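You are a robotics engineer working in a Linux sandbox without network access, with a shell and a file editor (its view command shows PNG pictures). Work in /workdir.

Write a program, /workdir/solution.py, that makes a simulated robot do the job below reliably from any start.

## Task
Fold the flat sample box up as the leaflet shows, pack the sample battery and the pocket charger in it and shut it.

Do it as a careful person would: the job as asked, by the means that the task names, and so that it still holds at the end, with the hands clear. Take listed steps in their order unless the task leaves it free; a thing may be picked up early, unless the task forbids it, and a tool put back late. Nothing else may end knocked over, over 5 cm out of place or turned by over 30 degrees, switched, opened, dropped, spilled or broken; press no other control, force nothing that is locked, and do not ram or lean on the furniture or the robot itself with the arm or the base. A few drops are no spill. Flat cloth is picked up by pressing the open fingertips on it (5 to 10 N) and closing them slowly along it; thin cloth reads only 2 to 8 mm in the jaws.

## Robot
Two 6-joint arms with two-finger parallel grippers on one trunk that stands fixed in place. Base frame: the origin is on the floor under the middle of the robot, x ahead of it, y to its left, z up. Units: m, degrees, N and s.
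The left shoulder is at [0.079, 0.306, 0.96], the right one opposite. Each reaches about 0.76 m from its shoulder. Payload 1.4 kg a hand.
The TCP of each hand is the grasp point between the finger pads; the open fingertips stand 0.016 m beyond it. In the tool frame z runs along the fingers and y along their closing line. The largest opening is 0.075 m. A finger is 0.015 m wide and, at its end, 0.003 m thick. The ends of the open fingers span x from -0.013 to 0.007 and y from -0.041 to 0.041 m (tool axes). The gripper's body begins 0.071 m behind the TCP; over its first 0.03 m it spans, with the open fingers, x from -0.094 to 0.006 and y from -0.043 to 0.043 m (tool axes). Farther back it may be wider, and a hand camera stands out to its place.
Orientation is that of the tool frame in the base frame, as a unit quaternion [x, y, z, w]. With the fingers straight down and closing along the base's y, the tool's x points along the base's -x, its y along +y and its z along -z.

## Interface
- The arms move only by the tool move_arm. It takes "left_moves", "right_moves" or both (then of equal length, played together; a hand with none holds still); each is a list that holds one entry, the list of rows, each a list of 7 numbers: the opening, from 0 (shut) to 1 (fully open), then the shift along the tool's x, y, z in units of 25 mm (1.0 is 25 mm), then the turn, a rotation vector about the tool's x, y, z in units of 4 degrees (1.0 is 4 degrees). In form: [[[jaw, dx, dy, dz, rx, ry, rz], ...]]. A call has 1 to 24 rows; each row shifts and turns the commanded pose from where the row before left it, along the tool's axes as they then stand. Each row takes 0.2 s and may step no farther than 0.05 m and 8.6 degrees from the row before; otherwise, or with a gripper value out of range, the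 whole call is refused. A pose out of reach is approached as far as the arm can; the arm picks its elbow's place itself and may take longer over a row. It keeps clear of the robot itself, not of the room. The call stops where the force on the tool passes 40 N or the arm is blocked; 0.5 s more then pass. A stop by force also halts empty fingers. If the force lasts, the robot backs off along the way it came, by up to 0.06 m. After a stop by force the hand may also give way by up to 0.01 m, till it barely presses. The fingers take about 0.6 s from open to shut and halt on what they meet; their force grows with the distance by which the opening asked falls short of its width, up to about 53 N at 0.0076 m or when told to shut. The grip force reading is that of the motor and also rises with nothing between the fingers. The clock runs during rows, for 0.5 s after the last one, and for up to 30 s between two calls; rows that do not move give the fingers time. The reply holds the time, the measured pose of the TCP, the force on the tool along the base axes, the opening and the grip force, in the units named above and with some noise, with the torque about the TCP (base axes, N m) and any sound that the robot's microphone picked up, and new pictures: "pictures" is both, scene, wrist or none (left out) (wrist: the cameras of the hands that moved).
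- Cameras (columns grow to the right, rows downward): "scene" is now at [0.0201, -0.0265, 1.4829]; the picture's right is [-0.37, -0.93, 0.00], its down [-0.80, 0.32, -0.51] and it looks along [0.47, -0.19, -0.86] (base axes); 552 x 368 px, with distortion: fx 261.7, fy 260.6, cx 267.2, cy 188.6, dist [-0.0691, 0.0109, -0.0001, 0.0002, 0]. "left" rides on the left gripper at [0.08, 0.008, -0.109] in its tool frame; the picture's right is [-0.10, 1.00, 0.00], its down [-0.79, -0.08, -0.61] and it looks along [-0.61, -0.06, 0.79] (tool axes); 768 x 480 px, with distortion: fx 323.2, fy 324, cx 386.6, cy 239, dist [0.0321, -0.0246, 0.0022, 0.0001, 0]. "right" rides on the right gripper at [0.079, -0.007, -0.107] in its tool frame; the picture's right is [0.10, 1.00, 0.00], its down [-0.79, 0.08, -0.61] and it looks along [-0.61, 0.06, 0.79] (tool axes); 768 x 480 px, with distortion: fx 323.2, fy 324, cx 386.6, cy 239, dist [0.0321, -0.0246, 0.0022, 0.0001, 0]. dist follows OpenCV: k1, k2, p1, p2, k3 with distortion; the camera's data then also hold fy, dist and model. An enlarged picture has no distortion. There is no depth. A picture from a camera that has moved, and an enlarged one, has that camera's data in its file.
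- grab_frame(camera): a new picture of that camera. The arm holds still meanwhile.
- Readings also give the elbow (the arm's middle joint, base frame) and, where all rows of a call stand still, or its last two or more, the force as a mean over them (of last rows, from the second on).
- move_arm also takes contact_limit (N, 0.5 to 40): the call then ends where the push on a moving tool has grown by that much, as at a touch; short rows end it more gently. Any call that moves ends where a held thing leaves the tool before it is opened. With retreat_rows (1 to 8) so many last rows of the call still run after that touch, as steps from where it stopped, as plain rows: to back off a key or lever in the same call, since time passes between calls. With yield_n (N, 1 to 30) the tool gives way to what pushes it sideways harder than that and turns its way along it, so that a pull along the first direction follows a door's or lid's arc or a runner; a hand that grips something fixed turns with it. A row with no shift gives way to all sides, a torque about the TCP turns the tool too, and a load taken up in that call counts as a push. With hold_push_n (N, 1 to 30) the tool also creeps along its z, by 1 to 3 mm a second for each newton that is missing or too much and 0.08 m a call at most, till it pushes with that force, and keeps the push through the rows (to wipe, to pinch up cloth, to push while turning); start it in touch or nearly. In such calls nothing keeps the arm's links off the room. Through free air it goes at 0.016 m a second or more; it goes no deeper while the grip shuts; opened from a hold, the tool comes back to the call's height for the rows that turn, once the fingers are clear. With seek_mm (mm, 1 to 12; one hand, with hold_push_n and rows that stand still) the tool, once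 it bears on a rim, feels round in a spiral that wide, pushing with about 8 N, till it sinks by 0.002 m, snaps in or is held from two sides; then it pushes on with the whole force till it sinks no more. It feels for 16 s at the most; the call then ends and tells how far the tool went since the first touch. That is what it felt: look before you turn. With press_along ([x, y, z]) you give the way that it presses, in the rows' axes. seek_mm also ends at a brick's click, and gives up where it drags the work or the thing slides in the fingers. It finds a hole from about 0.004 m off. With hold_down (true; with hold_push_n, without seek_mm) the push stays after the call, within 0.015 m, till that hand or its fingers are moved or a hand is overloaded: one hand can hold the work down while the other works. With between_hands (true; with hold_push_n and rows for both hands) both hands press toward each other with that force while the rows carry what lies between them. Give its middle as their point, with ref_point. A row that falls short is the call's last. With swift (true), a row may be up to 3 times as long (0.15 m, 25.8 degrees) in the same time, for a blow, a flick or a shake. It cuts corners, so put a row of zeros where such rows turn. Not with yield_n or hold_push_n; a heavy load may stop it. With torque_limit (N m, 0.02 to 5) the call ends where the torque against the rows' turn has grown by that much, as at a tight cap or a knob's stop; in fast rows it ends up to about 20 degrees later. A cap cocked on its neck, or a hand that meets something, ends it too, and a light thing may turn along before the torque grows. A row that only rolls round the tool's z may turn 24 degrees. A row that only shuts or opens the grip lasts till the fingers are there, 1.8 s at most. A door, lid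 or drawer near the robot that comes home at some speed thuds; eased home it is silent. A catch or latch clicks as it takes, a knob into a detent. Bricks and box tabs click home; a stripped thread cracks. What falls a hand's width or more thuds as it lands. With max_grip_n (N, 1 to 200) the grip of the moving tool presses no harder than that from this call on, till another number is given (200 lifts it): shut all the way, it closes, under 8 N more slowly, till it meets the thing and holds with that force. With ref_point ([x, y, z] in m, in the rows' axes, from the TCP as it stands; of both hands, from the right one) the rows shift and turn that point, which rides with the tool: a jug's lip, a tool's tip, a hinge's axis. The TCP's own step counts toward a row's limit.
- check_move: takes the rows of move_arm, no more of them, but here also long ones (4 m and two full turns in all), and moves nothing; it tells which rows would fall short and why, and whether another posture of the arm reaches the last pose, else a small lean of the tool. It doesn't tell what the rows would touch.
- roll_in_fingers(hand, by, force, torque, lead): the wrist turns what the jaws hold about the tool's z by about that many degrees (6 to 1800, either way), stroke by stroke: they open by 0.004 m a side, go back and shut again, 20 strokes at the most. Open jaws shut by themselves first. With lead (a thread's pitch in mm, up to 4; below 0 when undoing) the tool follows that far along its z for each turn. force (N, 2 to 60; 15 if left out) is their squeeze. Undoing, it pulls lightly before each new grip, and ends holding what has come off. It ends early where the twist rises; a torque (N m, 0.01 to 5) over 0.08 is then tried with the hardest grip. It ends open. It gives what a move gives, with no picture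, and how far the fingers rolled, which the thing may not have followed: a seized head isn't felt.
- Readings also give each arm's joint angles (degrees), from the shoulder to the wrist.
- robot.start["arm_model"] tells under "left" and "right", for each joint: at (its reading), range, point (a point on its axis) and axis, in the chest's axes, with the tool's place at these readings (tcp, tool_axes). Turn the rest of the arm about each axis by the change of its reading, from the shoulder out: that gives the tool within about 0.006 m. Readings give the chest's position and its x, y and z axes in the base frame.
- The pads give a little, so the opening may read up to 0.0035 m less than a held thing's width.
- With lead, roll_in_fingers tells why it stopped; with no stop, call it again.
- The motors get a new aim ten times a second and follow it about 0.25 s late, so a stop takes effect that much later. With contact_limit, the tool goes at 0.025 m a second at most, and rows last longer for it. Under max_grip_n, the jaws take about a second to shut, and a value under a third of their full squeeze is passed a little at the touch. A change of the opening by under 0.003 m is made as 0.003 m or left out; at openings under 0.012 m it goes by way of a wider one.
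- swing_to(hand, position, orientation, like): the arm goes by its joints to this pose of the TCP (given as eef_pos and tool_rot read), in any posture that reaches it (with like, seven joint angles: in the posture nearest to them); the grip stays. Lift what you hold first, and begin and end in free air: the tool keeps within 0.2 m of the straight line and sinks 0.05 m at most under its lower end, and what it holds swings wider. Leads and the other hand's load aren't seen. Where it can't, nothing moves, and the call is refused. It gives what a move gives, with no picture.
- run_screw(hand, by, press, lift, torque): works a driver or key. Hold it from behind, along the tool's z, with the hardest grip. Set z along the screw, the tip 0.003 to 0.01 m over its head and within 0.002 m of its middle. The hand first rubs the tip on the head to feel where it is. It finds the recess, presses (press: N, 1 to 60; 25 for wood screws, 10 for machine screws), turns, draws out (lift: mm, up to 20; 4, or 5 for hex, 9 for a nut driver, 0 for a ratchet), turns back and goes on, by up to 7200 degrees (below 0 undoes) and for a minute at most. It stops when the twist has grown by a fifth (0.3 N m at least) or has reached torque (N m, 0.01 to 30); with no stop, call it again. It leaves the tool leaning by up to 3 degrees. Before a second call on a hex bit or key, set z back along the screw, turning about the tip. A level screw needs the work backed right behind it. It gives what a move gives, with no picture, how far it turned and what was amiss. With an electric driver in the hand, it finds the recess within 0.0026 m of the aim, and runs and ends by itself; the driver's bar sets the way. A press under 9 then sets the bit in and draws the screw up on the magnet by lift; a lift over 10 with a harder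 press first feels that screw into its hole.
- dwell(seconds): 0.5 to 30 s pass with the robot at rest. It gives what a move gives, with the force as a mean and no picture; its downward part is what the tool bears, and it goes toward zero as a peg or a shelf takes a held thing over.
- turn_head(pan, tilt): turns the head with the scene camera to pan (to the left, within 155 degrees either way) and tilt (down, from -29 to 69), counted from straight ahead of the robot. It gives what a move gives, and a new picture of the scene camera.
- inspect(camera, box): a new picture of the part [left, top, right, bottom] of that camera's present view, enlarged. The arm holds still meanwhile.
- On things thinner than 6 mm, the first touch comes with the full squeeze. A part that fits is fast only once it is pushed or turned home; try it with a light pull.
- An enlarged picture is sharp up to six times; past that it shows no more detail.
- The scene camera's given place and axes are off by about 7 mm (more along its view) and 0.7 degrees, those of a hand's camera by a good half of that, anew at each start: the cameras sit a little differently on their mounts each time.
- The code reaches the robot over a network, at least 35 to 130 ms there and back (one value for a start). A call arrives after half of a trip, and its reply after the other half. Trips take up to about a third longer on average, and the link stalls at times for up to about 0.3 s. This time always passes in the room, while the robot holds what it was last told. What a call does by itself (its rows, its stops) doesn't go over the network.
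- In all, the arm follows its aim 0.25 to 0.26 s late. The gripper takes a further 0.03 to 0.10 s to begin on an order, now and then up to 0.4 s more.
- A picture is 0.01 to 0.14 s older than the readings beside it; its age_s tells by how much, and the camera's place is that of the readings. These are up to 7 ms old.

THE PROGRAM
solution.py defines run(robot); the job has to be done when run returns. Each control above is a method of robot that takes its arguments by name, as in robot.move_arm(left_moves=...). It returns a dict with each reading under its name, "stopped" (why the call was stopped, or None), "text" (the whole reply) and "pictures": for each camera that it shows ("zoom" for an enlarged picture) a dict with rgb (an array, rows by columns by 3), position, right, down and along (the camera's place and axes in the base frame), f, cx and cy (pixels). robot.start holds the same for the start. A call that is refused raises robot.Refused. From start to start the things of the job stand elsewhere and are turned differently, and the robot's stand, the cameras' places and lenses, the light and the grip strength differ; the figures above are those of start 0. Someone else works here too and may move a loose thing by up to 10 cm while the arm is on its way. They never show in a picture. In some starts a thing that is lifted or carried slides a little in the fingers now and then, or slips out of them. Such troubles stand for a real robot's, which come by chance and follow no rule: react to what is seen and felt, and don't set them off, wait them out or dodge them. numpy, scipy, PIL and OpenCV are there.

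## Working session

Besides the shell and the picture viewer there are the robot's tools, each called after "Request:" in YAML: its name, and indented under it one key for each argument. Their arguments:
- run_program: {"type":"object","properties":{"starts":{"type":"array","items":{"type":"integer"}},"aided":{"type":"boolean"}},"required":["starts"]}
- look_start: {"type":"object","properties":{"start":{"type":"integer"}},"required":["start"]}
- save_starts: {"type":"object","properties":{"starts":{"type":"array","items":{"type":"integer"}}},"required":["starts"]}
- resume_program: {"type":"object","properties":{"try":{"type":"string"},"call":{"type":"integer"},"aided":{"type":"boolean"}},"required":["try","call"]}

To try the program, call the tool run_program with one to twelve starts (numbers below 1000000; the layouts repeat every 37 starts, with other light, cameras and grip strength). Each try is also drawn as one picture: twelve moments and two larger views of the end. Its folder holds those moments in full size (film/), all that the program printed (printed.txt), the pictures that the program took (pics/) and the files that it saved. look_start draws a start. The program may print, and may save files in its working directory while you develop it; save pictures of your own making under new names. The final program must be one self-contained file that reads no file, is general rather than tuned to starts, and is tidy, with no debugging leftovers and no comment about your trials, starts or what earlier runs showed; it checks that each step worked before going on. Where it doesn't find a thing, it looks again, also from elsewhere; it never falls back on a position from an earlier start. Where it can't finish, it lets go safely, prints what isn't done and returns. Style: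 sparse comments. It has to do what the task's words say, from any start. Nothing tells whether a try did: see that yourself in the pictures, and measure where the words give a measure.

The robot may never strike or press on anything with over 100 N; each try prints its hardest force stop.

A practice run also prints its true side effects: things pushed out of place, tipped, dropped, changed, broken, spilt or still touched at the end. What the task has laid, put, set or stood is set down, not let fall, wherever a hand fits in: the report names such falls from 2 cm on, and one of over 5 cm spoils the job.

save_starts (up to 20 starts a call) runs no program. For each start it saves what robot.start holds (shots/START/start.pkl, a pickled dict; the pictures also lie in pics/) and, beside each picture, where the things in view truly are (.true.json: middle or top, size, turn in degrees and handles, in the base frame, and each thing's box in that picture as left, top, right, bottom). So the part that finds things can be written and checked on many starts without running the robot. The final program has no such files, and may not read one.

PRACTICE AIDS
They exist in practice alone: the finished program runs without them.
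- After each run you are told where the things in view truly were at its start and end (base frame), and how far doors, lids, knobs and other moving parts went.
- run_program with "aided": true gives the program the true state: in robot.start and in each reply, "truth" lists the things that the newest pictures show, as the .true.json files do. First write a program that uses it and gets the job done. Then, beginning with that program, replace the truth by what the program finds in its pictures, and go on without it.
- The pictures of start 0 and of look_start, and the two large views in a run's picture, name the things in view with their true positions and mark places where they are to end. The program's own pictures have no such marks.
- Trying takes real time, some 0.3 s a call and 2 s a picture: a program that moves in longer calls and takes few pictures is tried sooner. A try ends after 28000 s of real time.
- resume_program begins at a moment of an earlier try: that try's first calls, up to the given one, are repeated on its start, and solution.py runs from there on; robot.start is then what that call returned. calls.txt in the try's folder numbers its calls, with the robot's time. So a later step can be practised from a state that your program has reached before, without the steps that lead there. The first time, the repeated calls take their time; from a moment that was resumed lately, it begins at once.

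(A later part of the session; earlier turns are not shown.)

```bash
cd /workdir; cat src/g_job.py
```

```text
def reaching(arm, point):
    """A tool orientation in which the arm can press on that point."""
    x, y = point[:2] - arm.point[0, :2]
    return tool(np.degrees(np.arctan2(y, x)), np.interp(np.hypot(x, y), (0.3, 0.45, 0.7), (10, 15, 55)))


class Drag:
    """Closed fingertips that press on the first point of each path and draw it along."""

    def __init__(self, paths):
        self.paths = {}
        for arm, path in paths.items():
            R = reaching(arm, max(path, key=lambda point: np.linalg.norm(point - arm.point[0])))
            self.paths[arm] = [Pose(point, R, 0) for point in path]

    def hover(self):
        return {arm: path[0].but(0.04 * Z) for arm, path in self.paths.items()}

    def draw(self, cell, press):
        down, landings, ways = -press * Z, {}, {}
        for arm, path in self.paths.items():
            first = path[0]
            landings[arm] = [first.but(0.015 * Z), first.but(0.005 * Z), first,
                             first.but(force=down / 2), first.but(force=down)]
            moves = [(b, b.tip - a.tip) for a, b in zip(path, path[1:])]
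            way = [pose.but(force=down + 0.45 * press * move / (np.linalg.norm(move) + 0.001))
                   for pose, move in moves]
            ways[arm] = way + way[-1:] * 2
        cell.go(landings, step=0.012)
        cell.go(ways, step=0.012)
        cell.arrive({arm: way[-1] for arm, way in ways.items()})
        ends = {arm: Pose(*arm.real()) for arm in ways}
        cell.go({arm: [end.but(force=down), end, end, end.but(0.04 * Z)] for arm, end in ends.items()})


def between(box, place, count=7):
    return [box.moved(x) for x in np.linspace(box.place, place, count)]


def slide_item(cell, item, goal):
    if over_box(cell, item, 0.02):
        raise Hitch(f'the {item.name} lies on the box')
    arm = hand_for(cell, item)
    drag = Drag({arm: np.linspace(item.top(), vec(*goal, item.top()[2]), 3)})
    cell.travel(drag.hover())
    seen = cell.spot(item, arm)
    if seen is None or np.linalg.norm((seen.place - item.place)[:2]) > 0.015:
        raise Hitch(f'the {item.name} has moved')
    drag.draw(cell, 6)
    item.place = vec(*goal, item.place[2])
    cell.park()
    cell.find(item)


def over_box(cell, item, margin):
    return distances(item.place[None], cell.box.cloud(['floor', 'back wall', 'lid'])).min() < margin


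def distances(points, cloud):
    return np.linalg.norm(points[:, None, :2] - cloud[:, :2], axis=2).min(1)


def free_spot(cell, item, cloud):
    """The nearest spot for the item that is in easy reach and well away from the cloud."""
    spots, side = cell.table.spots, np.sign(item.place[1])
    others = [other.cloud() for other in cell.placed_items(but=item)]
    clearance = distances(spots, np.concatenate([cloud, cell.table.wall] + others))
    reach = np.linalg.norm(spots - (0.06, 0.3 * side), axis=1)
    cost = (np.linalg.norm(spots - item.place[:2], axis=1) + 20 * np.maximum(0.105 - clearance, 0)
            + 5 * np.maximum(np.abs(reach - 0.35) - 0.1, 0))
    best = spots[cost.argsort()[:240:4]]
    return next((spot for spot in best if grasp(cell, item.moved(vec(*spot, item.place[2])))), best[0])


def upright(box):
    return box['near side'] > 70


def move_box(cell, place):
    steps = between(cell.box, place)
    if upright(cell.box):
        holds = [side_hold(cell, -1, box) for box in steps]
        cell.approach({cell.right: holds[0].hover()})
        holds[0].land(1)
        cell.go({cell.right: [hold.pressed(1) for hold in holds + holds[-1:]]}, step=0.012, turn=4)
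        cell.arrive({cell.right: holds[-1].pressed(1)})
        holds[-1].pose = Pose(*cell.right.real(), 0)
        holds[-1].leave()
    else:
        paths = {}
        for arm, ys in ((cell.left, (0.22, 0.19, 0.15, 0.1)), (cell.right, (-0.16, -0.1, -0.05))):
            options = [[step.at('floor', x, y, CARD) for step in steps] for y in ys for x in (0, 0.05)]
            paths[arm] = next((path for path in options if all(
                max(cell.table.edge + 0.03, 0.27) < point[0] < 0.6 for point in path)), options[-1])
        drag = Drag(paths)
        cell.approach(drag.hover())
        drag.draw(cell, 8)
    cell.box = steps[-1]
    cell.park()
    cell.see()


def work_place(cell, action):
    """The place for the box that leaves the action room enough, with the least upheaval."""
    home = vec(0.4, -0.048, 0)

    def try_hold(rehearsal):
        if upright(cell.box):
            rehearsal.go({cell.right: [side_hold(rehearsal, -1).pressed(1)]})

    def score(place):
        least = min(Rehearsal(cell, place, trial).least for trial in (action, try_hold))
        upheaval = np.abs(place - cell.box.place) + 2 * np.abs(place - home)
        return min(least, 0.014) - upheaval @ (0.01, 0.01, 3e-5)

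    starts = [home + (x, y, yaw) for x in (-0.03, 0.03) for y in (-0.08, 0) for yaw in (-65, -20, 0, 20)]
    starts = sorted(starts + [cell.box.place], key=score)[-2:]
    found = [climb(score, start, np.diag([0.02, 0.03, 10]), 3) for start in starts]
    return max(found, key=lambda result: result[1])[0]


def arrange(cell, action):
    """Brings the box to where there is room for the action, and clears the items out of the way."""
    for tolerance in (0.005, 0.007, 0.01, 0.015, 1):
        loose = [item for item in cell.items if not item.packed]
        for item in loose:
            cell.find(item)
        trial = Rehearsal(cell, cell.box.place, action)
        if trial.least < 0.009 - tolerance and tolerance < 1:
            better = Rehearsal(cell, work_place(cell, action), action)
            trial = better if better.least > trial.least + tolerance - 0.002 else trial
        place = trial.box.place
        swept = np.concatenate(trial.swept + [box.cloud() for box in between(cell.box, place, 4)])
        for item in loose * 3:
            if distances(item.cloud(), swept).min() < 0.035 and not in_box(cell, item):
                slide_item(cell, item, free_spot(cell, item, swept))
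        if (place == cell.box.place).all():
            return
        move_box(cell, place)


def in_box(cell, item):
    return (np.abs(cell.box.local(item.top())[:2]) < (0.08, 0.06)).all()


def seated(cell, item):
    """Whether the item lies in the box, clear of where the wings and the flap will go."""
    corners = cell.box.local(item.cloud()[:, :3])[:, :2]
    return (np.abs(corners - (0, 0.006)) < (0.078, 0.06)).all()


def hand_for(cell, item):
    return cell.left if item.place[1] > 0 else cell.right


def grasp(cell, item):
    """A grasp across the item that is in reach and clear of the rest, or None."""
    arm, inside, options = hand_for(cell, item), in_box(cell, item), []
    other, obstacles = cell.other(arm), cell.obstacles(but=item)
    jaw = (item.size[1] + 0.012) / OPENING if inside else 1
    for azimuth in wrap(item.place[2] + vec(0, 180)):
        pose = Pose(vec(*item.place[:2], TABLE + 0.004 + 2 * CARD * inside), tool(azimuth), jaw)
        (q, miss), above = arm.solve(pose.tip, pose.R), arm.solve(pose.tip + 0.06 * Z, pose.R)[1]
        space = room(arm.body(q, jaw), other.body(other.aim, other.jaw), obstacles)
        if max(miss, above) < 0.002 and space > (0.003 if inside else 0.01):
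            options.append((abs(azimuth + 30 * arm.side), pose))
    return min(options, key=lambda option: option[0])[1] if options else None


def carry_way(cell, item):
    """From near the item, low round the open lid and over a wall, down to the item's berth."""
    box, side = cell.box, hand_for(cell, item).side
    x, y, _ = box.local(item.top())
    if in_box(cell, item):
        spots = []
    elif y < -abs(x):
        spots = [(x, min(y, -0.135)), (item.berth, -0.135)]
    else:
        spots = [(np.copysign(max(abs(x), 0.15), x), y), (np.copysign(0.15, x), 0.004)]
    points = [(*spot, 0.035) for spot in spots] + [(*spot, 0.078) for spot in spots[1:]]
    points += [(item.berth, 0.004, z) for z in (0.078, 0.016, 0.0055)]
    R = tool(wrap(box.place[2] + 90 + 45 * side, 180) - 45 * side)
    return [Pose(box.at('floor', *point), R, 0) for point in points]


def try_carry(rehearsal, item):
    way = carry_way(rehearsal, item)
    rehearsal.go({hand_for(rehearsal, item): way})
    rehearsal.rooms += [pose.tip[0] - rehearsal.table.edge - 0.035 for pose in way[1:]]


def carry_in(cell, item):
    arm, pose, way = hand_for(cell, item), grasp(cell, item), carry_way(cell, item)
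    above = (0.07 if in_box(cell, item) else 0.035) * Z
    cell.travel({arm: pose.but(above + 0.015 * Z)})
    seen = cell.spot(item, arm, 0.16)
    if seen is None or not (pose := grasp(cell, seen)) or hand_for(cell, seen) is not arm:
        raise Hitch(f'the {item.name} has moved')
    if np.linalg.norm((seen.place - item.place)[:2]) > 0.02:
        item.place = seen.place
        return carry_in(cell, item)

    def check_grip():
        if abs(arm.width - item.size[1] + 0.001) > 0.006:
            raise Hitch(f'the {item.name} is not in the hand')

    cell.go({arm: [pose.but(above), pose.but(0.02 * Z), pose, pose]})
    cell.go({arm: [pose.but(jaw=0)] * 7}, max_grip_n=25)
    check_grip()
    item.place = None
    cell.go({arm: [pose.but(above, 0)]})
    cell.travel({arm: way[0]})
    cell.go({arm: way[:-1]}, step=0.03)
    check_grip()
    cell.go({arm: [way[-1]] + [way[-1].but(force=-2 * Z)] * 2})
    opened = way[-1].but(jaw=(item.size[1] + 0.008) / OPENING)
    cell.go({arm: [opened] * 3 + [opened.but(0.08 * Z)]}, max_grip_n=200)
    item.place = item.in_berth(cell.box).place


def nudge(cell, item):
    """Draws an item that has come to lie against a wall of the box to its berth."""
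    hold = side_hold(cell, 1 if cell.box.local(item.top())[0] < 0 else -1)
    drag = Drag({cell.left: np.linspace(item.top(), item.in_berth(cell.box).top(), 3) + 2 * CARD * Z})
    cell.approach({cell.right: hold.hover(), **drag.hover()})
    hold.land(3)
    drag.draw(cell, 6)
    hold.leave()


def pack(cell, item):
    if grasp(cell, item):
        carry_in(cell, item)
    elif not in_box(cell, item):
        return slide_item(cell, item, free_spot(cell, item, cell.box.cloud()))
    elif not seated(cell, item):
        nudge(cell, item)
    cell.park()
    for thing in [item] + [other for other in cell.items if other.packed]:
        thing.packed = False
        cell.find(thing)
        thing.packed = seated(cell, thing)


Step = collections.namedtuple('Step', 'name done action trial creases')


def plan(cell):
    """The leaflet's steps in stages; a stage is over once its last step is done."""
    def step(name, done, action, creases, **arguments):
        action = functools.partial(action, **arguments)
        return Step(name, done, action, action, creases)

    def fold(name, angle, action, creases=None, **arguments):
        return step(f'the {name}', lambda: cell.box[name] > angle, action, creases or [(name,)],
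                    **arguments)

    def calibration(count, trial):
        return Step('the calibration', lambda: min(arm.sightings for arm in cell.arms) >= count,
                    lambda _: cell.calibrate(count), trial, [])

    def packing(item):
        return Step(f'packing the {item.name}', lambda: item.packed, lambda _: pack(cell, item),
                    functools.partial(try_carry, item=item), [])

    def front_lifted():
        return cell.box.at('inner wall', 0, -0.1892)[2] > TABLE + 0.06 or cell.box['wall top'] > 45

    def lid_lifted():
        return cell.box.at('flap', 0, 0.2978)[2] > TABLE + 0.016

    def tucked():
        return cell.box['back wall'] > 78 and cell.box['lid'] > 68

    def shut():
        return cell.pressed and tucked() and cell.box['back wall'] + cell.box['lid'] > 176

    sides = [fold(part('side', sx), angle, action, sx=sx) for sx in (1, -1)
             for angle, action in ((42, lift_side), (72, set_side))]
    return [
        [calibration(2, None), calibration(5, sides[0].action)],
        sides,
        [*(fold(part('front ear', sx), 76, fold_ear, end=-1, sx=sx) for sx in (1, -1)),
         step('the front wall', front_lifted, lift_front, [FRONT]),
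         step('the inner wall', lambda: cell.clicks >= 2, roll_front, [FRONT])],
        [fold(part('back ear', sx), 76, fold_ear, end=1, sx=sx) for sx in (1, -1)],
        [step('lifting the lid', lid_lifted, lift_lid, [BACK[:2]]),
         fold('back wall', 22, fold_back, [BACK[:2]])],
        [*(fold(part('wing', sx), 80, fold_wing, sx=sx) for sx in (1, -1)),
         fold('flap', 48, fold_flap), *map(packing, cell.items),
         step('tucking the flap in', tucked, tuck_flap, [BACK]),
         step('shutting the lid', shut, press_lid, [BACK])]]


def attempt(cell, action):
    """Runs the action and parks the arms; after a hitch it lets go first."""
    for _ in range(3):
        try:
            action()
            return cell.park()
        except Hitch as hitch:
            print('Hitch:', hitch)
            cell.let_go()
            action = cell.reset_commands


def work(cell):
    """Takes the first step of each stage that is not done; gives the steps that are left."""
    stages = plan(cell)
    while stages:
        tries = collections.Counter()
        while not stages[0][-1].done():
            undone = [step for step in stages[0] if not step.done()]
            step = undone[0]
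            tries[step.action] += 1
            if tries[step.action] > 6:
                return list(dict.fromkeys(step.name for step in sum(stages[1:], undone)))

            def act():
                if step.trial:
                    arrange(cell, step.trial)
                step.action(cell)

            attempt(cell, act)
            attempt(cell, lambda: cell.see(*step.creases))
        stages.pop(0)
    return []


def run(robot):
    cell = Cell(robot)
    attempt(cell, cell.reset_commands)
    for _ in range(3):
        if cell.table is None:
            attempt(cell, cell.survey)
    undone = work(cell) if cell.table else ['all of the job']
    print('Not done: ' + ', '.join(undone) + '.' if undone else 'The box is folded, packed and shut.')
```

```bash
cd /workdir; cat dev/hook.py; cat dev/off.py; cat dev/rh.py; cat dev/ed.py; cat dev/lk.py; cat build; cat dev/sm; nproc
```

```text
import pickle, glob, time, traceback, os
np.set_printoptions(precision=3, suppress=True, linewidth=200)
class Dev:
    spent = collections.Counter(); n = 0; t = 0; truth = {}; states = {}; looks = []; trace = False; stop = None; shots = False; cams = (); out = open('log.txt', 'w')
def log(*a):
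    print(f'[{Dev.n} {Dev.t:.0f}s]', *a, file=Dev.out, flush=True)
def true_box(cell):
    t = Dev.truth.get('flat sample box')
    if not t: return None
    m = cell.arms[0].flip[1]; far, near = ('right', 'left') if m > 0 else ('left', 'right')
    ang = {k: np.nan for k in PANELS if k != 'floor'}
    for n, v in Dev.truth.items():
        k = n[16:].replace('lid wing', 'wing').replace('lid flap', 'flap').replace(far, 'far').replace(near, 'near')
        if n.startswith('flat sample box') and k in PANELS and 'now' in v: ang[k] = v['now']
    return Box((t['centre'][0], t['centre'][1] * m, t['yaw'] if m > 0 else wrap(180 - t['yaw'])), ang)
def short(n): return ''.join(w[0] for w in n.split()) if ' ' in n else n
ORDER = [part('side', 1), part('side', -1), part('front ear', 1), part('front ear', -1), *FRONT, part('back ear', 1), part('back ear', -1), *BACK, part('wing', 1), part('wing', -1)]
SH = dict(zip(ORDER, 'S+ S- FE+ FE- fr top in BE+ BE- bk lid flap W+ W-'.split()))
def tell(cell, est=True):
    t, b = true_box(cell), cell.box
    if t is None: return f'est {b.place} ' + ' '.join(f'{SH[k]}{b[k]:.0f}' for k in ORDER if abs(b[k]) > 1.5)
    d = b.place - t.place; tilt = Dev.truth['flat sample box'].get('tilt')
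    return (f'box {t.place[0]:.3f} {t.place[1]:.3f} {t.place[2]:.0f} err({d[0]*1e3:.0f},{d[1]*1e3:.0f},{wrap(d[2]):.1f})' + (f' TILT{tilt}' if tilt else '') + ' '
        + ' '.join(f'{SH[k]}~{b[k]:.0f}' if np.isnan(t[k]) else f'{SH[k]}={t[k]:.0f}' + (f'(est {b[k]:.0f})' if est and abs(b[k] - t[k]) > 4 else '') for k in ORDER if abs(t[k]) > 1.5 or abs(b[k]) * est > 1.5))
def patch(owner, name):
    def deco(f):
        old = owner[name] if isinstance(owner, dict) else getattr(owner, name)
        new = lambda *a, **k: f(old, *a, **k)
        owner.__setitem__(name, new) if isinstance(owner, dict) else setattr(owner, name, new)
    return deco
@patch(Rig, 'call')
def _(old, s, control, **k):
    Dev.n += 1
    t0 = time.time(); r = old(s, control, **k); Dev.spent[control] += time.time() - t0; Dev.t = r.get('t', Dev.t)
    if r.get('pictures') or control == 'start':
        for t in r.get('truth', []): Dev.truth[t['name']] = t
    if control == 'move_arm':
        for n in [n for n in Dev.truth if n.startswith('flat sample box ')]: del Dev.truth[n]
    if r.get('heard'): log('heard', r['heard'])
    if r.get('stopped'): log('STOPPED', r['stopped'], '|', r['text'][:300].replace('\n', ' '))
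    return r
@patch(Rig, 'go')
def _(old, s, ways, **k):
    import sys
    who = sys._getframe(2).f_code.co_name; who = sys._getframe(3).f_code.co_name if who == 'track' else who
    if Dev.trace and who not in ('travel', 'let_go') and (Dev.trace is True or who in Dev.trace):
        n = max(map(len, ways.values())); each = Dev.shots
        for i in range(0, n, each or n):
            old(s, {a: (w + w[-1:] * n)[:n][i:i + (each or n)] for a, w in ways.items()}, **k)
            s.head_picture(*s.around_box())
            for a in Dev.cams: s.call('grab_frame', camera=getattr(s, a).name)
            t = true_box(s) or s.box; txt = ''
            for a, w in ways.items():
                p = w[min(len(w), i + (each or n)) - 1]; tip, R = a.real()
                txt += f" {'L' if a is s.left else 'R'}{((tip + R @ p.at - t.at('floor', 0, 0)) @ t.B * 1e3).round().astype(int)}d{((tip + R @ p.at - p.tip - p.R @ p.at) @ t.B * 1e3).round().astype(int)}F{(a.felt(p.at) @ t.B).round().astype(int)}w{a.width*1e3:.1f}"
            log('   ', who, min(n, i + (each or n)), txt, '|', tell(s, False))
    else: old(s, ways, **k)
@patch(Cell, 'see')
def _(old, s, *groups):
    t0 = time.time(); before = s.box
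    try: old(s, *groups)
    finally: log('see', tell(s), f'{time.time()-t0:.0f}s')
@patch(TopView, 'fit')
def _(old, s, box, loose, groups=()):
    b = old(s, box, loose, groups); a = s.agreement(b, s.card)
    if a < 0.88: log('agreement %.2f' % a)
    t = true_box(Dev.cell)
    pickle.dump(dict(picture=Dev.picture.__dict__, low=s.low, high=s.grid[-1, -1], before=(box.place, box.angles), loose=loose, groups=groups, after=(b.place, b.angles), truth=t and (t.place, t.angles)), open(f'look{Dev.n:04d}.pkl', 'wb'))
    return b
@patch(TopView, '__init__')
def _(old, s, picture, *a):
    Dev.picture = picture; old(s, picture, *a)
@patch(Cell, 'find')
def _(old, s, item):
    old(s, item); t = Dev.truth.get({'battery': 'sample battery', 'charger': 'pocket charger'}[item.name]); m = s.arms[0].flip[1]
    e = t and (item.place - (t['centre'][0], t['centre'][1] * m, (t['yaw'] + 90) * m))
    if t is None or Dev.truth.get('last' + item.name) != t['centre'] or abs(e[:2]).max() > 0.02:
        log('find', item.name, item.place, t and f"err({e[0]*1e3:.0f},{e[1]*1e3:.0f},{wrap(e[2], 180):.0f}) z{t['centre'][2]} tilt{t['tilt']}")
    if t: Dev.truth['last' + item.name] = t['centre']
@patch(Arm, 'learn')
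def _(old, s, tip, R, noise):
    p, S = s.real(); n = s.sightings; old(s, tip, R, noise)
    log('learn', s.name, ((tip - p) * 1e3).round(1), np.degrees(logm(R @ S.T)).round(1), 'mount', (np.median(s.mounts or [ZERO], 0) * 1e3).round(1), len(s.mounts), '' if s.sightings > n else 'REJECTED')
@patch(Hitch, '__init__')
def _(old, s, *a):
    log('HITCH', a, ' < '.join(f'{f.name}:{f.lineno}' for f in traceback.extract_stack()[-3:-10:-1] if f.name not in ('<lambda>', '_')))
@patch(globals(), 'attempt')
def _(old, cell, action):
    Dev.cell = cell
    if cell.table is not None and getattr(action, '__name__', '') == 'act':
        keep = {k: v for k, v in vars(cell).items() if k not in ('robot', 'overview', 'pan')}
        Dev.states[Dev.n] = plain(keep); pickle.dump(Dev.states, open('states.pkl', 'wb'))
        step = next(c.cell_contents for c in action.__closure__ if isinstance(c.cell_contents, Step))
        log('=====', step.name)
        if Dev.stop and Dev.stop(step): raise Finished
    old(cell, action)
class Finished(Exception): pass
def plain(v):
    import io
    class P(pickle.Pickler):
        def persistent_id(s, o): return o.__name__ if isinstance(o, type) and o.__name__ in globals() and globals()[o.__name__] is o else None
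        def reducer_override(s, o):
            if type(o).__name__ in ('Arm', 'Box', 'Item', 'Table'): return object.__new__, (type(o),), dict(vars(o))
            return NotImplemented
    f = io.BytesIO(); P(f).dump(v); return f.getvalue()
def unplain(b):
    import io
    class U(pickle.Unpickler):
        def persistent_load(s, n): return globals()[n]
    return U(io.BytesIO(b)).load()
for _n in ('slide_item', 'move_box', 'nudge', 'carry_in'):
    @patch(globals(), _n)
    def _(old, cell, *a, _n=_n):
        log(_n, *[getattr(x, 'name', x) for x in a]); old(cell, *a)
def revive(robot, number, call):
    cell = Cell.__new__(Cell); cell.robot = robot; cell.pan = cell.overview = None
    vars(cell).update(unplain(pickle.load(open(glob.glob(f'/workdir/runs/{number:03d}_*/states.pkl' if isinstance(number, int) else f'/workdir/runs/{number}/states.pkl')[0], 'rb'))[call]))
    vars(cell).setdefault('pressed', False); Dev.n = call; Dev.cell = cell
    return cell
RESUME = None
real_run = run
def run(robot):
    t0 = time.time()
    try:
        if RESUME:
            cell = revive(robot, *RESUME)
            for i in cell.items: vars(i).setdefault('packed', False)
            if cell.box['far wing'] > 45: globals()['plan'] = lambda c, p=plan: p(c)[5:]
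            print(work(cell))
        else: real_run(robot)
    except Finished: pass
    except Exception: log(traceback.format_exc()); print(traceback.format_exc()[-600:])
    log('END', f'{time.time()-t0:.0f}s real', {k: round(v) for k, v in Dev.spent.items()}); print('END', tell(Dev.cell), Dev.n, 'calls')
import sys,pickle,glob,io,os
sys.path.insert(0,'/workdir/dev')
import S
from S import *
np.set_printoptions(precision=3, suppress=True, linewidth=200)
def unplain(b):
    class U(pickle.Unpickler):
        def persistent_load(s, n): return getattr(S,n)
    return U(io.BytesIO(b)).load()
def state(run,call):
    cell = Cell.__new__(Cell); cell.robot=None; cell.pan=cell.overview=None
    vars(cell).update(unplain(pickle.load(open(glob.glob(f'/workdir/runs/{run}*/states.pkl')[0],'rb'))[call])); return cell
def look(path):
    d=pickle.load(open(path,'rb')); p=Picture.__new__(Picture); vars(p).update(d['picture'])
    v=TopView(p,d['low'],d['high']+0.0005,0.001); v.picture=p
    return v,d
def draw(v,box,k=2):
    o=cv2.resize(v.picture.rgb[...,::-1],None,fx=k,fy=k,interpolation=cv2.INTER_CUBIC)
    for u in v.picture.project(box.visible_edges(v.eye)[0]): cv2.circle(o,(int(u[0]*k+k/2),int(u[1]*k+k/2)),1,(0,0,255),-1)
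    return o
from off import *
def detail(cell,place,act,thr=0.008):
    class R(Rehearsal):
        def go(s,ways,**k):
            s.n=getattr(s,'n',0)+1
            for i,poses in enumerate(itertools.zip_longest(*ways.values())):
                k0=len(s.rooms); txt=''
                for arm,pose in zip(ways,poses):
                    if pose:
                        k0=len(s.rooms); s.take(arm,pose); r=np.array(s.rooms[k0:])
                        low=(s.bodies[arm][0][SOLID,2]-s.bodies[arm][0][SOLID,3]).min()-TABLE
                        if r.min()<thr or low<0.01: txt+=f" {'L' if arm is s.left else 'R'}(slack,trunk,wall,edge){(r*1e3).round()} low{low*1e3:.0f} q{np.degrees(s.joints[arm]).round()}"
                if len(s.bodies)==2:
                    g=arms_gap(*s.bodies.values())+0.004; s.rooms.append(g)
                    if g<thr: txt+=f' arms {g*1e3:.0f} (true {gap(*[b[0] for b in s.bodies.values()])*1e3:.0f})'
                if txt: print(' go',s.n,'#',i,txt)
    return R(cell,vec(*place),act).least
def sub(f,a,b):
    f='/workdir/src/'+f.replace('.py','')+'.py' if not f.startswith(('dev','/')) else f
    s=open(f).read(); assert s.count(a)==1,(f,a,s.count(a)); open(f,'w').write(s.replace(a,b))
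def swap(f,name,new):
    import re
    f='/workdir/src/'+f.replace('.py','')+'.py'; s=open(f).read()
    m=re.search(r'^( *)(def|class) '+name+r'\b.*?(?=\n\n\1?\S|\n\n\n|\Z)',s,re.S|re.M); ind=m.group(1)
    e=re.compile(r'\n\n+(?= {0,%d}\S)|\n*\Z'%len(ind)).search(s,m.start()); open(f,'w').write(s[:m.start()]+new.strip('\n')+s[e.start():])
from off import *
run=sys.argv[1]; ims=[]
for n in sys.argv[2:]:
    v,d=look(glob.glob(f'/workdir/runs/{run}*/look{int(n):04d}.pkl')[0]); b=Box(*d['after'])
    o=draw(v,b) if os.environ.get('D') else cv2.resize(v.picture.rgb[...,::-1],None,fx=2,fy=2,interpolation=cv2.INTER_CUBIC)
    u=v.picture.project(b.cloud()[:,:3])*2; lo=np.maximum(u.min(0)-70,0).astype(int); hi=(u.max(0)+70).astype(int)
    o=o[lo[1]:hi[1],lo[0]:hi[0]]; o=cv2.resize(o,(int(o.shape[1]*440/o.shape[0]),440)); cv2.putText(o,n,(5,20),0,.7,(0,0,255),2); ims.append(o)
rows=[np.hstack(ims[i:i+3]) for i in range(0,len(ims),3)]; w=max(r.shape[1] for r in rows)
cv2.imwrite('/workdir/pics/s.png',np.vstack([np.pad(r,((0,0),(0,w-r.shape[1]),(0,0))) for r in rows]))
#!/bin/bash
# ./build [hook]: solution.py from src/ (+ a practice hook)
cd /workdir; python3 - "$@" <<'P'
import glob,sys
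s='\n\n'.join(open(f).read() for f in sorted(glob.glob('src/*.py')))
open('dev/S.py','w').write(s)
if len(sys.argv)>1: s+='\n\n'+open('dev/hook.py').read()+'\n'+sys.argv[1].replace('\\n','\n')+'\n'
open('solution.py','w').write(s)
P
#!/usr/bin/env python3
import sys,re,glob
for d in sorted(glob.glob(f'/workdir/runs/{sys.argv[1]}*')):
    print('##',d.split('/')[-1]); seen={}; last=''; prev=None; n=0; moves=0
    for l in open(d+'/log.txt'):
        l=l.rstrip(); l=re.sub(r'S\+[=~](89|90|91) S-[=~](88|89|90|91) FE\+[=~](89|90) FE-[=~](89|90) fr[=~]9[01] top[=~]\d+(\(est 81\))? in[=~]\d+(\(est 98\))?','TRAY',l)
        if '] see' in l: last=l
        moves+='move_box' in l
        out=None
        if '=====' in l:
            name=l.split('===== ')[1]; seen[name]=seen.get(name,0)+1
            if seen[name]>(2 if 'side' in name or 'calib' in name else 1) or (seen[name]==2 and 'side' in name and not re.search(r'S[+-][=~][4-7]\d \d+s$',last)): out=f'{l}  AGAIN (prev {prev}) after {last[last.find("box"):]}'
            prev=l.split()[0][1:]
        elif re.search('HITCH|STOPPED|agreement|REJECTED|Traceback|Error|TILT|nudge|tilt[1-9]',l): out=l[:170]
        elif m:=re.search(r'find .*err\((-?\d+),(-?\d+),(-?\d+)',l):
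            b=re.search(r'err\((-?\d+),(-?\d+)',last)
            if b and (max(abs(int(m[1])-int(b[1])),abs(int(m[2])-int(b[2])))>12 or abs(int(m[3]))>10): out=l
        elif '] see' in l and any(abs(int(a)-int(b))>13 for k,a,b in re.findall(r'(\S+)=(-?\d+)\(est (-?\d+)',l)): out=l
        if out and n<22: print('  ',out[:230]); n+=1
    print('   last:',last[:200],'| moves',moves)
2
```

```bash
cd /workdir; dev/sm 059; dev/lg 059_start17 440 520 | cut -c1-220 | head -70
```

```text
## 059_start0
   [13 6s] HITCH ('a pose is out of reach',) travel:411 < approach:1044 < sight:1052 < calibrate:1074 < act:1862 < attempt:1839
   [16 8s] HITCH ('a pose is out of reach',) travel:411 < approach:1044 < sight:1052 < calibrate:1074 < act:1862 < attempt:1839
   [19 10s] ===== the calibration  AGAIN (prev 16) after box 0.532 -0.199 30 err(1,-23,-0.4)  0s
   [19 10s] HITCH ('a pose is out of reach',) travel:411 < approach:1044 < sight:1052 < calibrate:1074 < act:1862 < attempt:1839
   [22 12s] ===== the calibration  AGAIN (prev 19) after box 0.532 -0.199 30 err(1,-23,-0.4)  1s
   [22 12s] HITCH ('a pose is out of reach',) travel:411 < approach:1044 < sight:1052 < calibrate:1074 < act:1862 < attempt:1839
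   [25 14s] ===== the calibration  AGAIN (prev 22) after box 0.532 -0.199 30 err(1,-23,-0.4)  0s
   [25 14s] HITCH ('a pose is out of reach',) travel:411 < approach:1044 < sight:1052 < calibrate:1074 < act:1862 < attempt:1839
   [28 15s] ===== the calibration  AGAIN (prev 25) after box 0.532 -0.199 30 err(1,-23,-0.4)  0s
   [28 15s] HITCH ('a pose is out of reach',) travel:411 < approach:1044 < sight:1052 < calibrate:1074 < act:1862 < attempt:1839
   last: [31 17s] see box 0.532 -0.199 30 err(1,-23,-0.4)  0s | moves 0
## 059_start17
   [434 1117s] ===== packing the battery  AGAIN (prev 413) after box 0.429 -0.049 -50 err(4,2,0.0) TRAY BE+~92 BE-~92 bk~29 lid~14 flap~53 W+~90 W-~93 1s
   [470 1193s] HITCH ('the charger has moved',) slide_item:1588 < pack:1775 < act:1862 < attempt:1839
   [477 1202s] ===== packing the charger  AGAIN (prev 458) after box 0.402 -0.048 27 err(3,3,0.1) TRAY BE+~92 BE-~92 bk~29 lid=15 flap=61(est 53) W+=90 W-~93 1s
   [480 1209s] HITCH ('the charger has moved',) slide_item:1588 < pack:1775 < act:1862 < attempt:1839
   [487 1218s] ===== packing the charger  AGAIN (prev 477) after box 0.402 -0.048 27 err(2,4,-0.2) TRAY BE+~92 BE-~92 bk~29 lid=15 flap=61(est 53) W+=90 W-~93 1s
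   [490 1224s] HITCH ('the charger has moved',) slide_item:1588 < pack:1775 < act:1862 < attempt:1839
   [497 1234s] ===== packing the charger  AGAIN (prev 487) after box 0.402 -0.048 27 err(2,4,-0.1) TRAY BE+~92 BE-~92 bk~29 lid=15 flap=61(est 53) W+=90 W-~93 1s
   [500 1240s] HITCH ('the charger has moved',) slide_item:1588 < pack:1775 < act:1862 < attempt:1839
   [507 1249s] ===== packing the charger  AGAIN (prev 497) after box 0.402 -0.048 27 err(3,4,-0.1) TRAY BE+~92 BE-~92 bk~29 lid=15 flap=61(est 53) W+=90 W-~93 1s
   [510 1256s] HITCH ('the charger has moved',) slide_item:1588 < pack:1775 < act:1862 < attempt:1839
   [517 1265s] ===== packing the charger  AGAIN (prev 507) after box 0.402 -0.048 27 err(2,4,-0.1) TRAY BE+~92 BE-~92 bk~29 lid=15 flap=61(est 53) W+=90 W-~93 1s
   [520 1271s] HITCH ('the charger has moved',) slide_item:1588 < pack:1775 < act:1862 < attempt:1839
   last: [527 1280s] see box 0.402 -0.048 27 err(3,4,-0.1) TRAY BE+~92 BE-~92 bk~29 lid=15 flap=61(est 53) W+=90 W-~93 1s | moves 15
## 059_start9
   [46 69s] HITCH ("row 2 (row 2: the arm would meet the robot's body; short by 0.004 m and 0.0 degrees)",) go:335 < draw:1569 < move_box:1637
   [57 86s] ===== the calibration  AGAIN (prev 29) after box 0.430 -0.001 57 err(12,-2,-1.1)  1s
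   [63 107s] HITCH ("row 2 (row 2: the arm would meet the robot's body; short by 0.005 m and 0.0 degrees)",) go:335 < draw:1569 < move_box:1637
   [74 124s] ===== the calibration  AGAIN (prev 57) after box 0.430 -0.001 57 err(12,-2,-1.1)  1s
   [80 145s] HITCH ("row 2 (row 2: the arm would meet the robot's body; short by 0.004 m and 0.0 degrees)",) go:335 < draw:1569 < move_box:1637
   [91 162s] ===== the calibration  AGAIN (prev 74) after box 0.430 -0.001 57 err(12,-2,-1.1)  1s
   [97 184s] HITCH ("row 2 (row 2: the arm would meet the robot's body; short by 0.005 m and 0.0 degrees)",) go:335 < draw:1569 < move_box:1637
   [108 201s] ===== the calibration  AGAIN (prev 91) after box 0.430 -0.001 57 err(12,-2,-1.1)  1s
   [114 224s] HITCH ("row 2 (row 2: the arm would meet the robot's body; short by 0.005 m and 0.0 degrees)",) go:335 < draw:1569 < move_box:1637
   [125 241s] ===== the calibration  AGAIN (prev 108) after box 0.430 -0.001 57 err(12,-2,-1.1)  1s
   [131 264s] HITCH ("row 2 (row 2: the arm would meet the robot's body; short by 0.005 m and 0.0 degrees)",) go:335 < draw:1569 < move_box:1637
   last: [142 281s] see box 0.430 -0.001 57 err(12,-2,-1.1)  1s | moves 12
 > 0.447 -0.048 -54 err(4,2,-0.1) TRAY BE bk~29 lid~14 flap~53 W+~90 W-~93
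   [446 1137s] carry_in battery
   [457 1162s] find battery [ 0.439 -0.014 40.375] err(6,1,4) z0.751 tilt0 > 0.447 -0.048 -54 err(4,2,0.1) TRAY BE bk~29 lid~14 flap~53 W+~90 W-~93
[458 1162s] ===== packing the charger
   [459 1162s] move_box [ 0.4   -0.048 27.5  ] > 0.402 -0.048 27 err(4,3,0.5) TRAY BE bk~29 lid=15 flap=61(est 53) W+=90 W-~93
   [468 1187s] slide_item charger [ 0.508 -0.328]
   [470 1193s] HITCH ('the charger has moved',) slide_item:1588 < pack:1775 < act:1862 < attempt:1839 > 0.402 -0.048 27 err(3,3,0.1) TRAY BE bk~29 lid=15 flap=61(est 53) W+=90 W-~93
[477 1202s] ===== packing the charger
   [478 1202s] slide_item charger [ 0.508 -0.328]
   [480 1209s] HITCH ('the charger has moved',) slide_item:1588 < pack:1775 < act:1862 < attempt:1839 > 0.402 -0.048 27 err(2,4,-0.2) TRAY BE bk~29 lid=15 flap=61(est 53) W+=90 W-~93
[487 1218s] ===== packing the charger
   [488 1218s] slide_item charger [ 0.508 -0.328]
   [490 1224s] HITCH ('the charger has moved',) slide_item:1588 < pack:1775 < act:1862 < attempt:1839 > 0.402 -0.048 27 err(2,4,-0.1) TRAY BE bk~29 lid=15 flap=61(est 53) W+=90 W-~93
[497 1234s] ===== packing the charger
   [498 1234s] slide_item charger [ 0.508 -0.328]
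   [500 1240s] HITCH ('the charger has moved',) slide_item:1588 < pack:1775 < act:1862 < attempt:1839 > 0.402 -0.048 27 err(3,4,-0.1) TRAY BE bk~29 lid=15 flap=61(est 53) W+=90 W-~93
[507 1249s] ===== packing the charger
   [508 1249s] slide_item charger [ 0.508 -0.328]
   [510 1256s] HITCH ('the charger has moved',) slide_item:1588 < pack:1775 < act:1862 < attempt:1839 > 0.402 -0.048 27 err(2,4,-0.1) TRAY BE bk~29 lid=15 flap=61(est 53) W+=90 W-~93
[517 1265s] ===== packing the charger
   [518 1265s] slide_item charger [ 0.508 -0.328]
   [520 1271s] HITCH ('the charger has moved',) slide_item:1588 < pack:1775 < act:1862 < attempt:1839
```

```bash
cd /workdir; ls runs/059_start17/ | head -50; ls runs/059_start17/pics | tail -30; cat dev/sheet.py; sed -n 460,475p runs/059_start17/calls.txt | cut -c1-200
```

```text
calls.txt
film
film.png
log.txt
look0007.pkl
look0028.pkl
look0043.pkl
look0058.pkl
look0081.pkl
look0094.pkl
look0108.pkl
look0121.pkl
look0136.pkl
look0151.pkl
look0166.pkl
look0180.pkl
look0191.pkl
look0205.pkl
look0216.pkl
look0230.pkl
look0245.pkl
look0257.pkl
look0273.pkl
look0284.pkl
look0298.pkl
look0308.pkl
look0322.pkl
look0337.pkl
look0351.pkl
look0360.pkl
look0374.pkl
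look0384.pkl
look0399.pkl
look0413.pkl
look0423.pkl
look0434.pkl
look0444.pkl
look0458.pkl
look0467.pkl
look0477.pkl
look0487.pkl
look0497.pkl
look0507.pkl
look0517.pkl
look0527.pkl
pics
printed.txt
solution.py
states.pkl
533_zoom.json
533_zoom.png
535_right.json
535_right.png
542_zoom.json
542_zoom.png
543_zoom.json
543_zoom.png
545_right.json
545_right.png
552_zoom.json
552_zoom.png
553_zoom.json
553_zoom.png
555_right.json
555_right.png
562_zoom.json
562_zoom.png
564_zoom.json
564_zoom.png
566_right.json
566_right.png
573_zoom.json
573_zoom.png
574_zoom.json
574_zoom.png
576_right.json
576_right.png
583_zoom.json
583_zoom.png
import sys
from PIL import Image, ImageDraw
def sheet(files,cols=3,out='pics/s.png',w=None):
    ims=[Image.open(f).convert('RGB') for f in files]
    W=w or ims[0].size[0]; H=int(W*2/3)
    o=Image.new('RGB',(W*cols,H*((len(ims)+cols-1)//cols)))
    for k,(i,f) in enumerate(zip(ims,files)):
        s=min(W/i.size[0],H/i.size[1]); i=i.resize((int(i.size[0]*s),int(i.size[1]*s)),Image.LANCZOS)
        ImageDraw.Draw(i).text((3,3),f.split('/')[-1],fill=(255,0,0)); o.paste(i,((k%cols)*W,(k//cols)*H))
    o.save(out)
if __name__=='__main__':
    sheet(sys.argv[3:],int(sys.argv[1]),w=int(sys.argv[2]) or None)
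460 1168.5 s move_arm
461 1168.6 s inspect
462 1172.4 s move_arm
463 1177.8 s move_arm
464 1179.0 s move_arm
465 1181.2 s move_arm
466 1186.7 s move_arm
467 1186.8 s inspect
468 1187.1 s inspect
469 1193.1 s move_arm
470 1193.2 s grab_frame
471 1194.6 s move_arm
472 1195.8 s move_arm
473 1196.8 s move_arm
474 1197.6 s swing_to
475 1198.5 s swing_to
```

```bash
cd /workdir; python3 dev/sheet.py 2 700 runs/059_start17/pics/576_right.png runs/059_start17/pics/583_zoom.png runs/059_start17/pics/574_zoom.png runs/059_start17/pics/573_zoom.png
```

```text
(no output)
```

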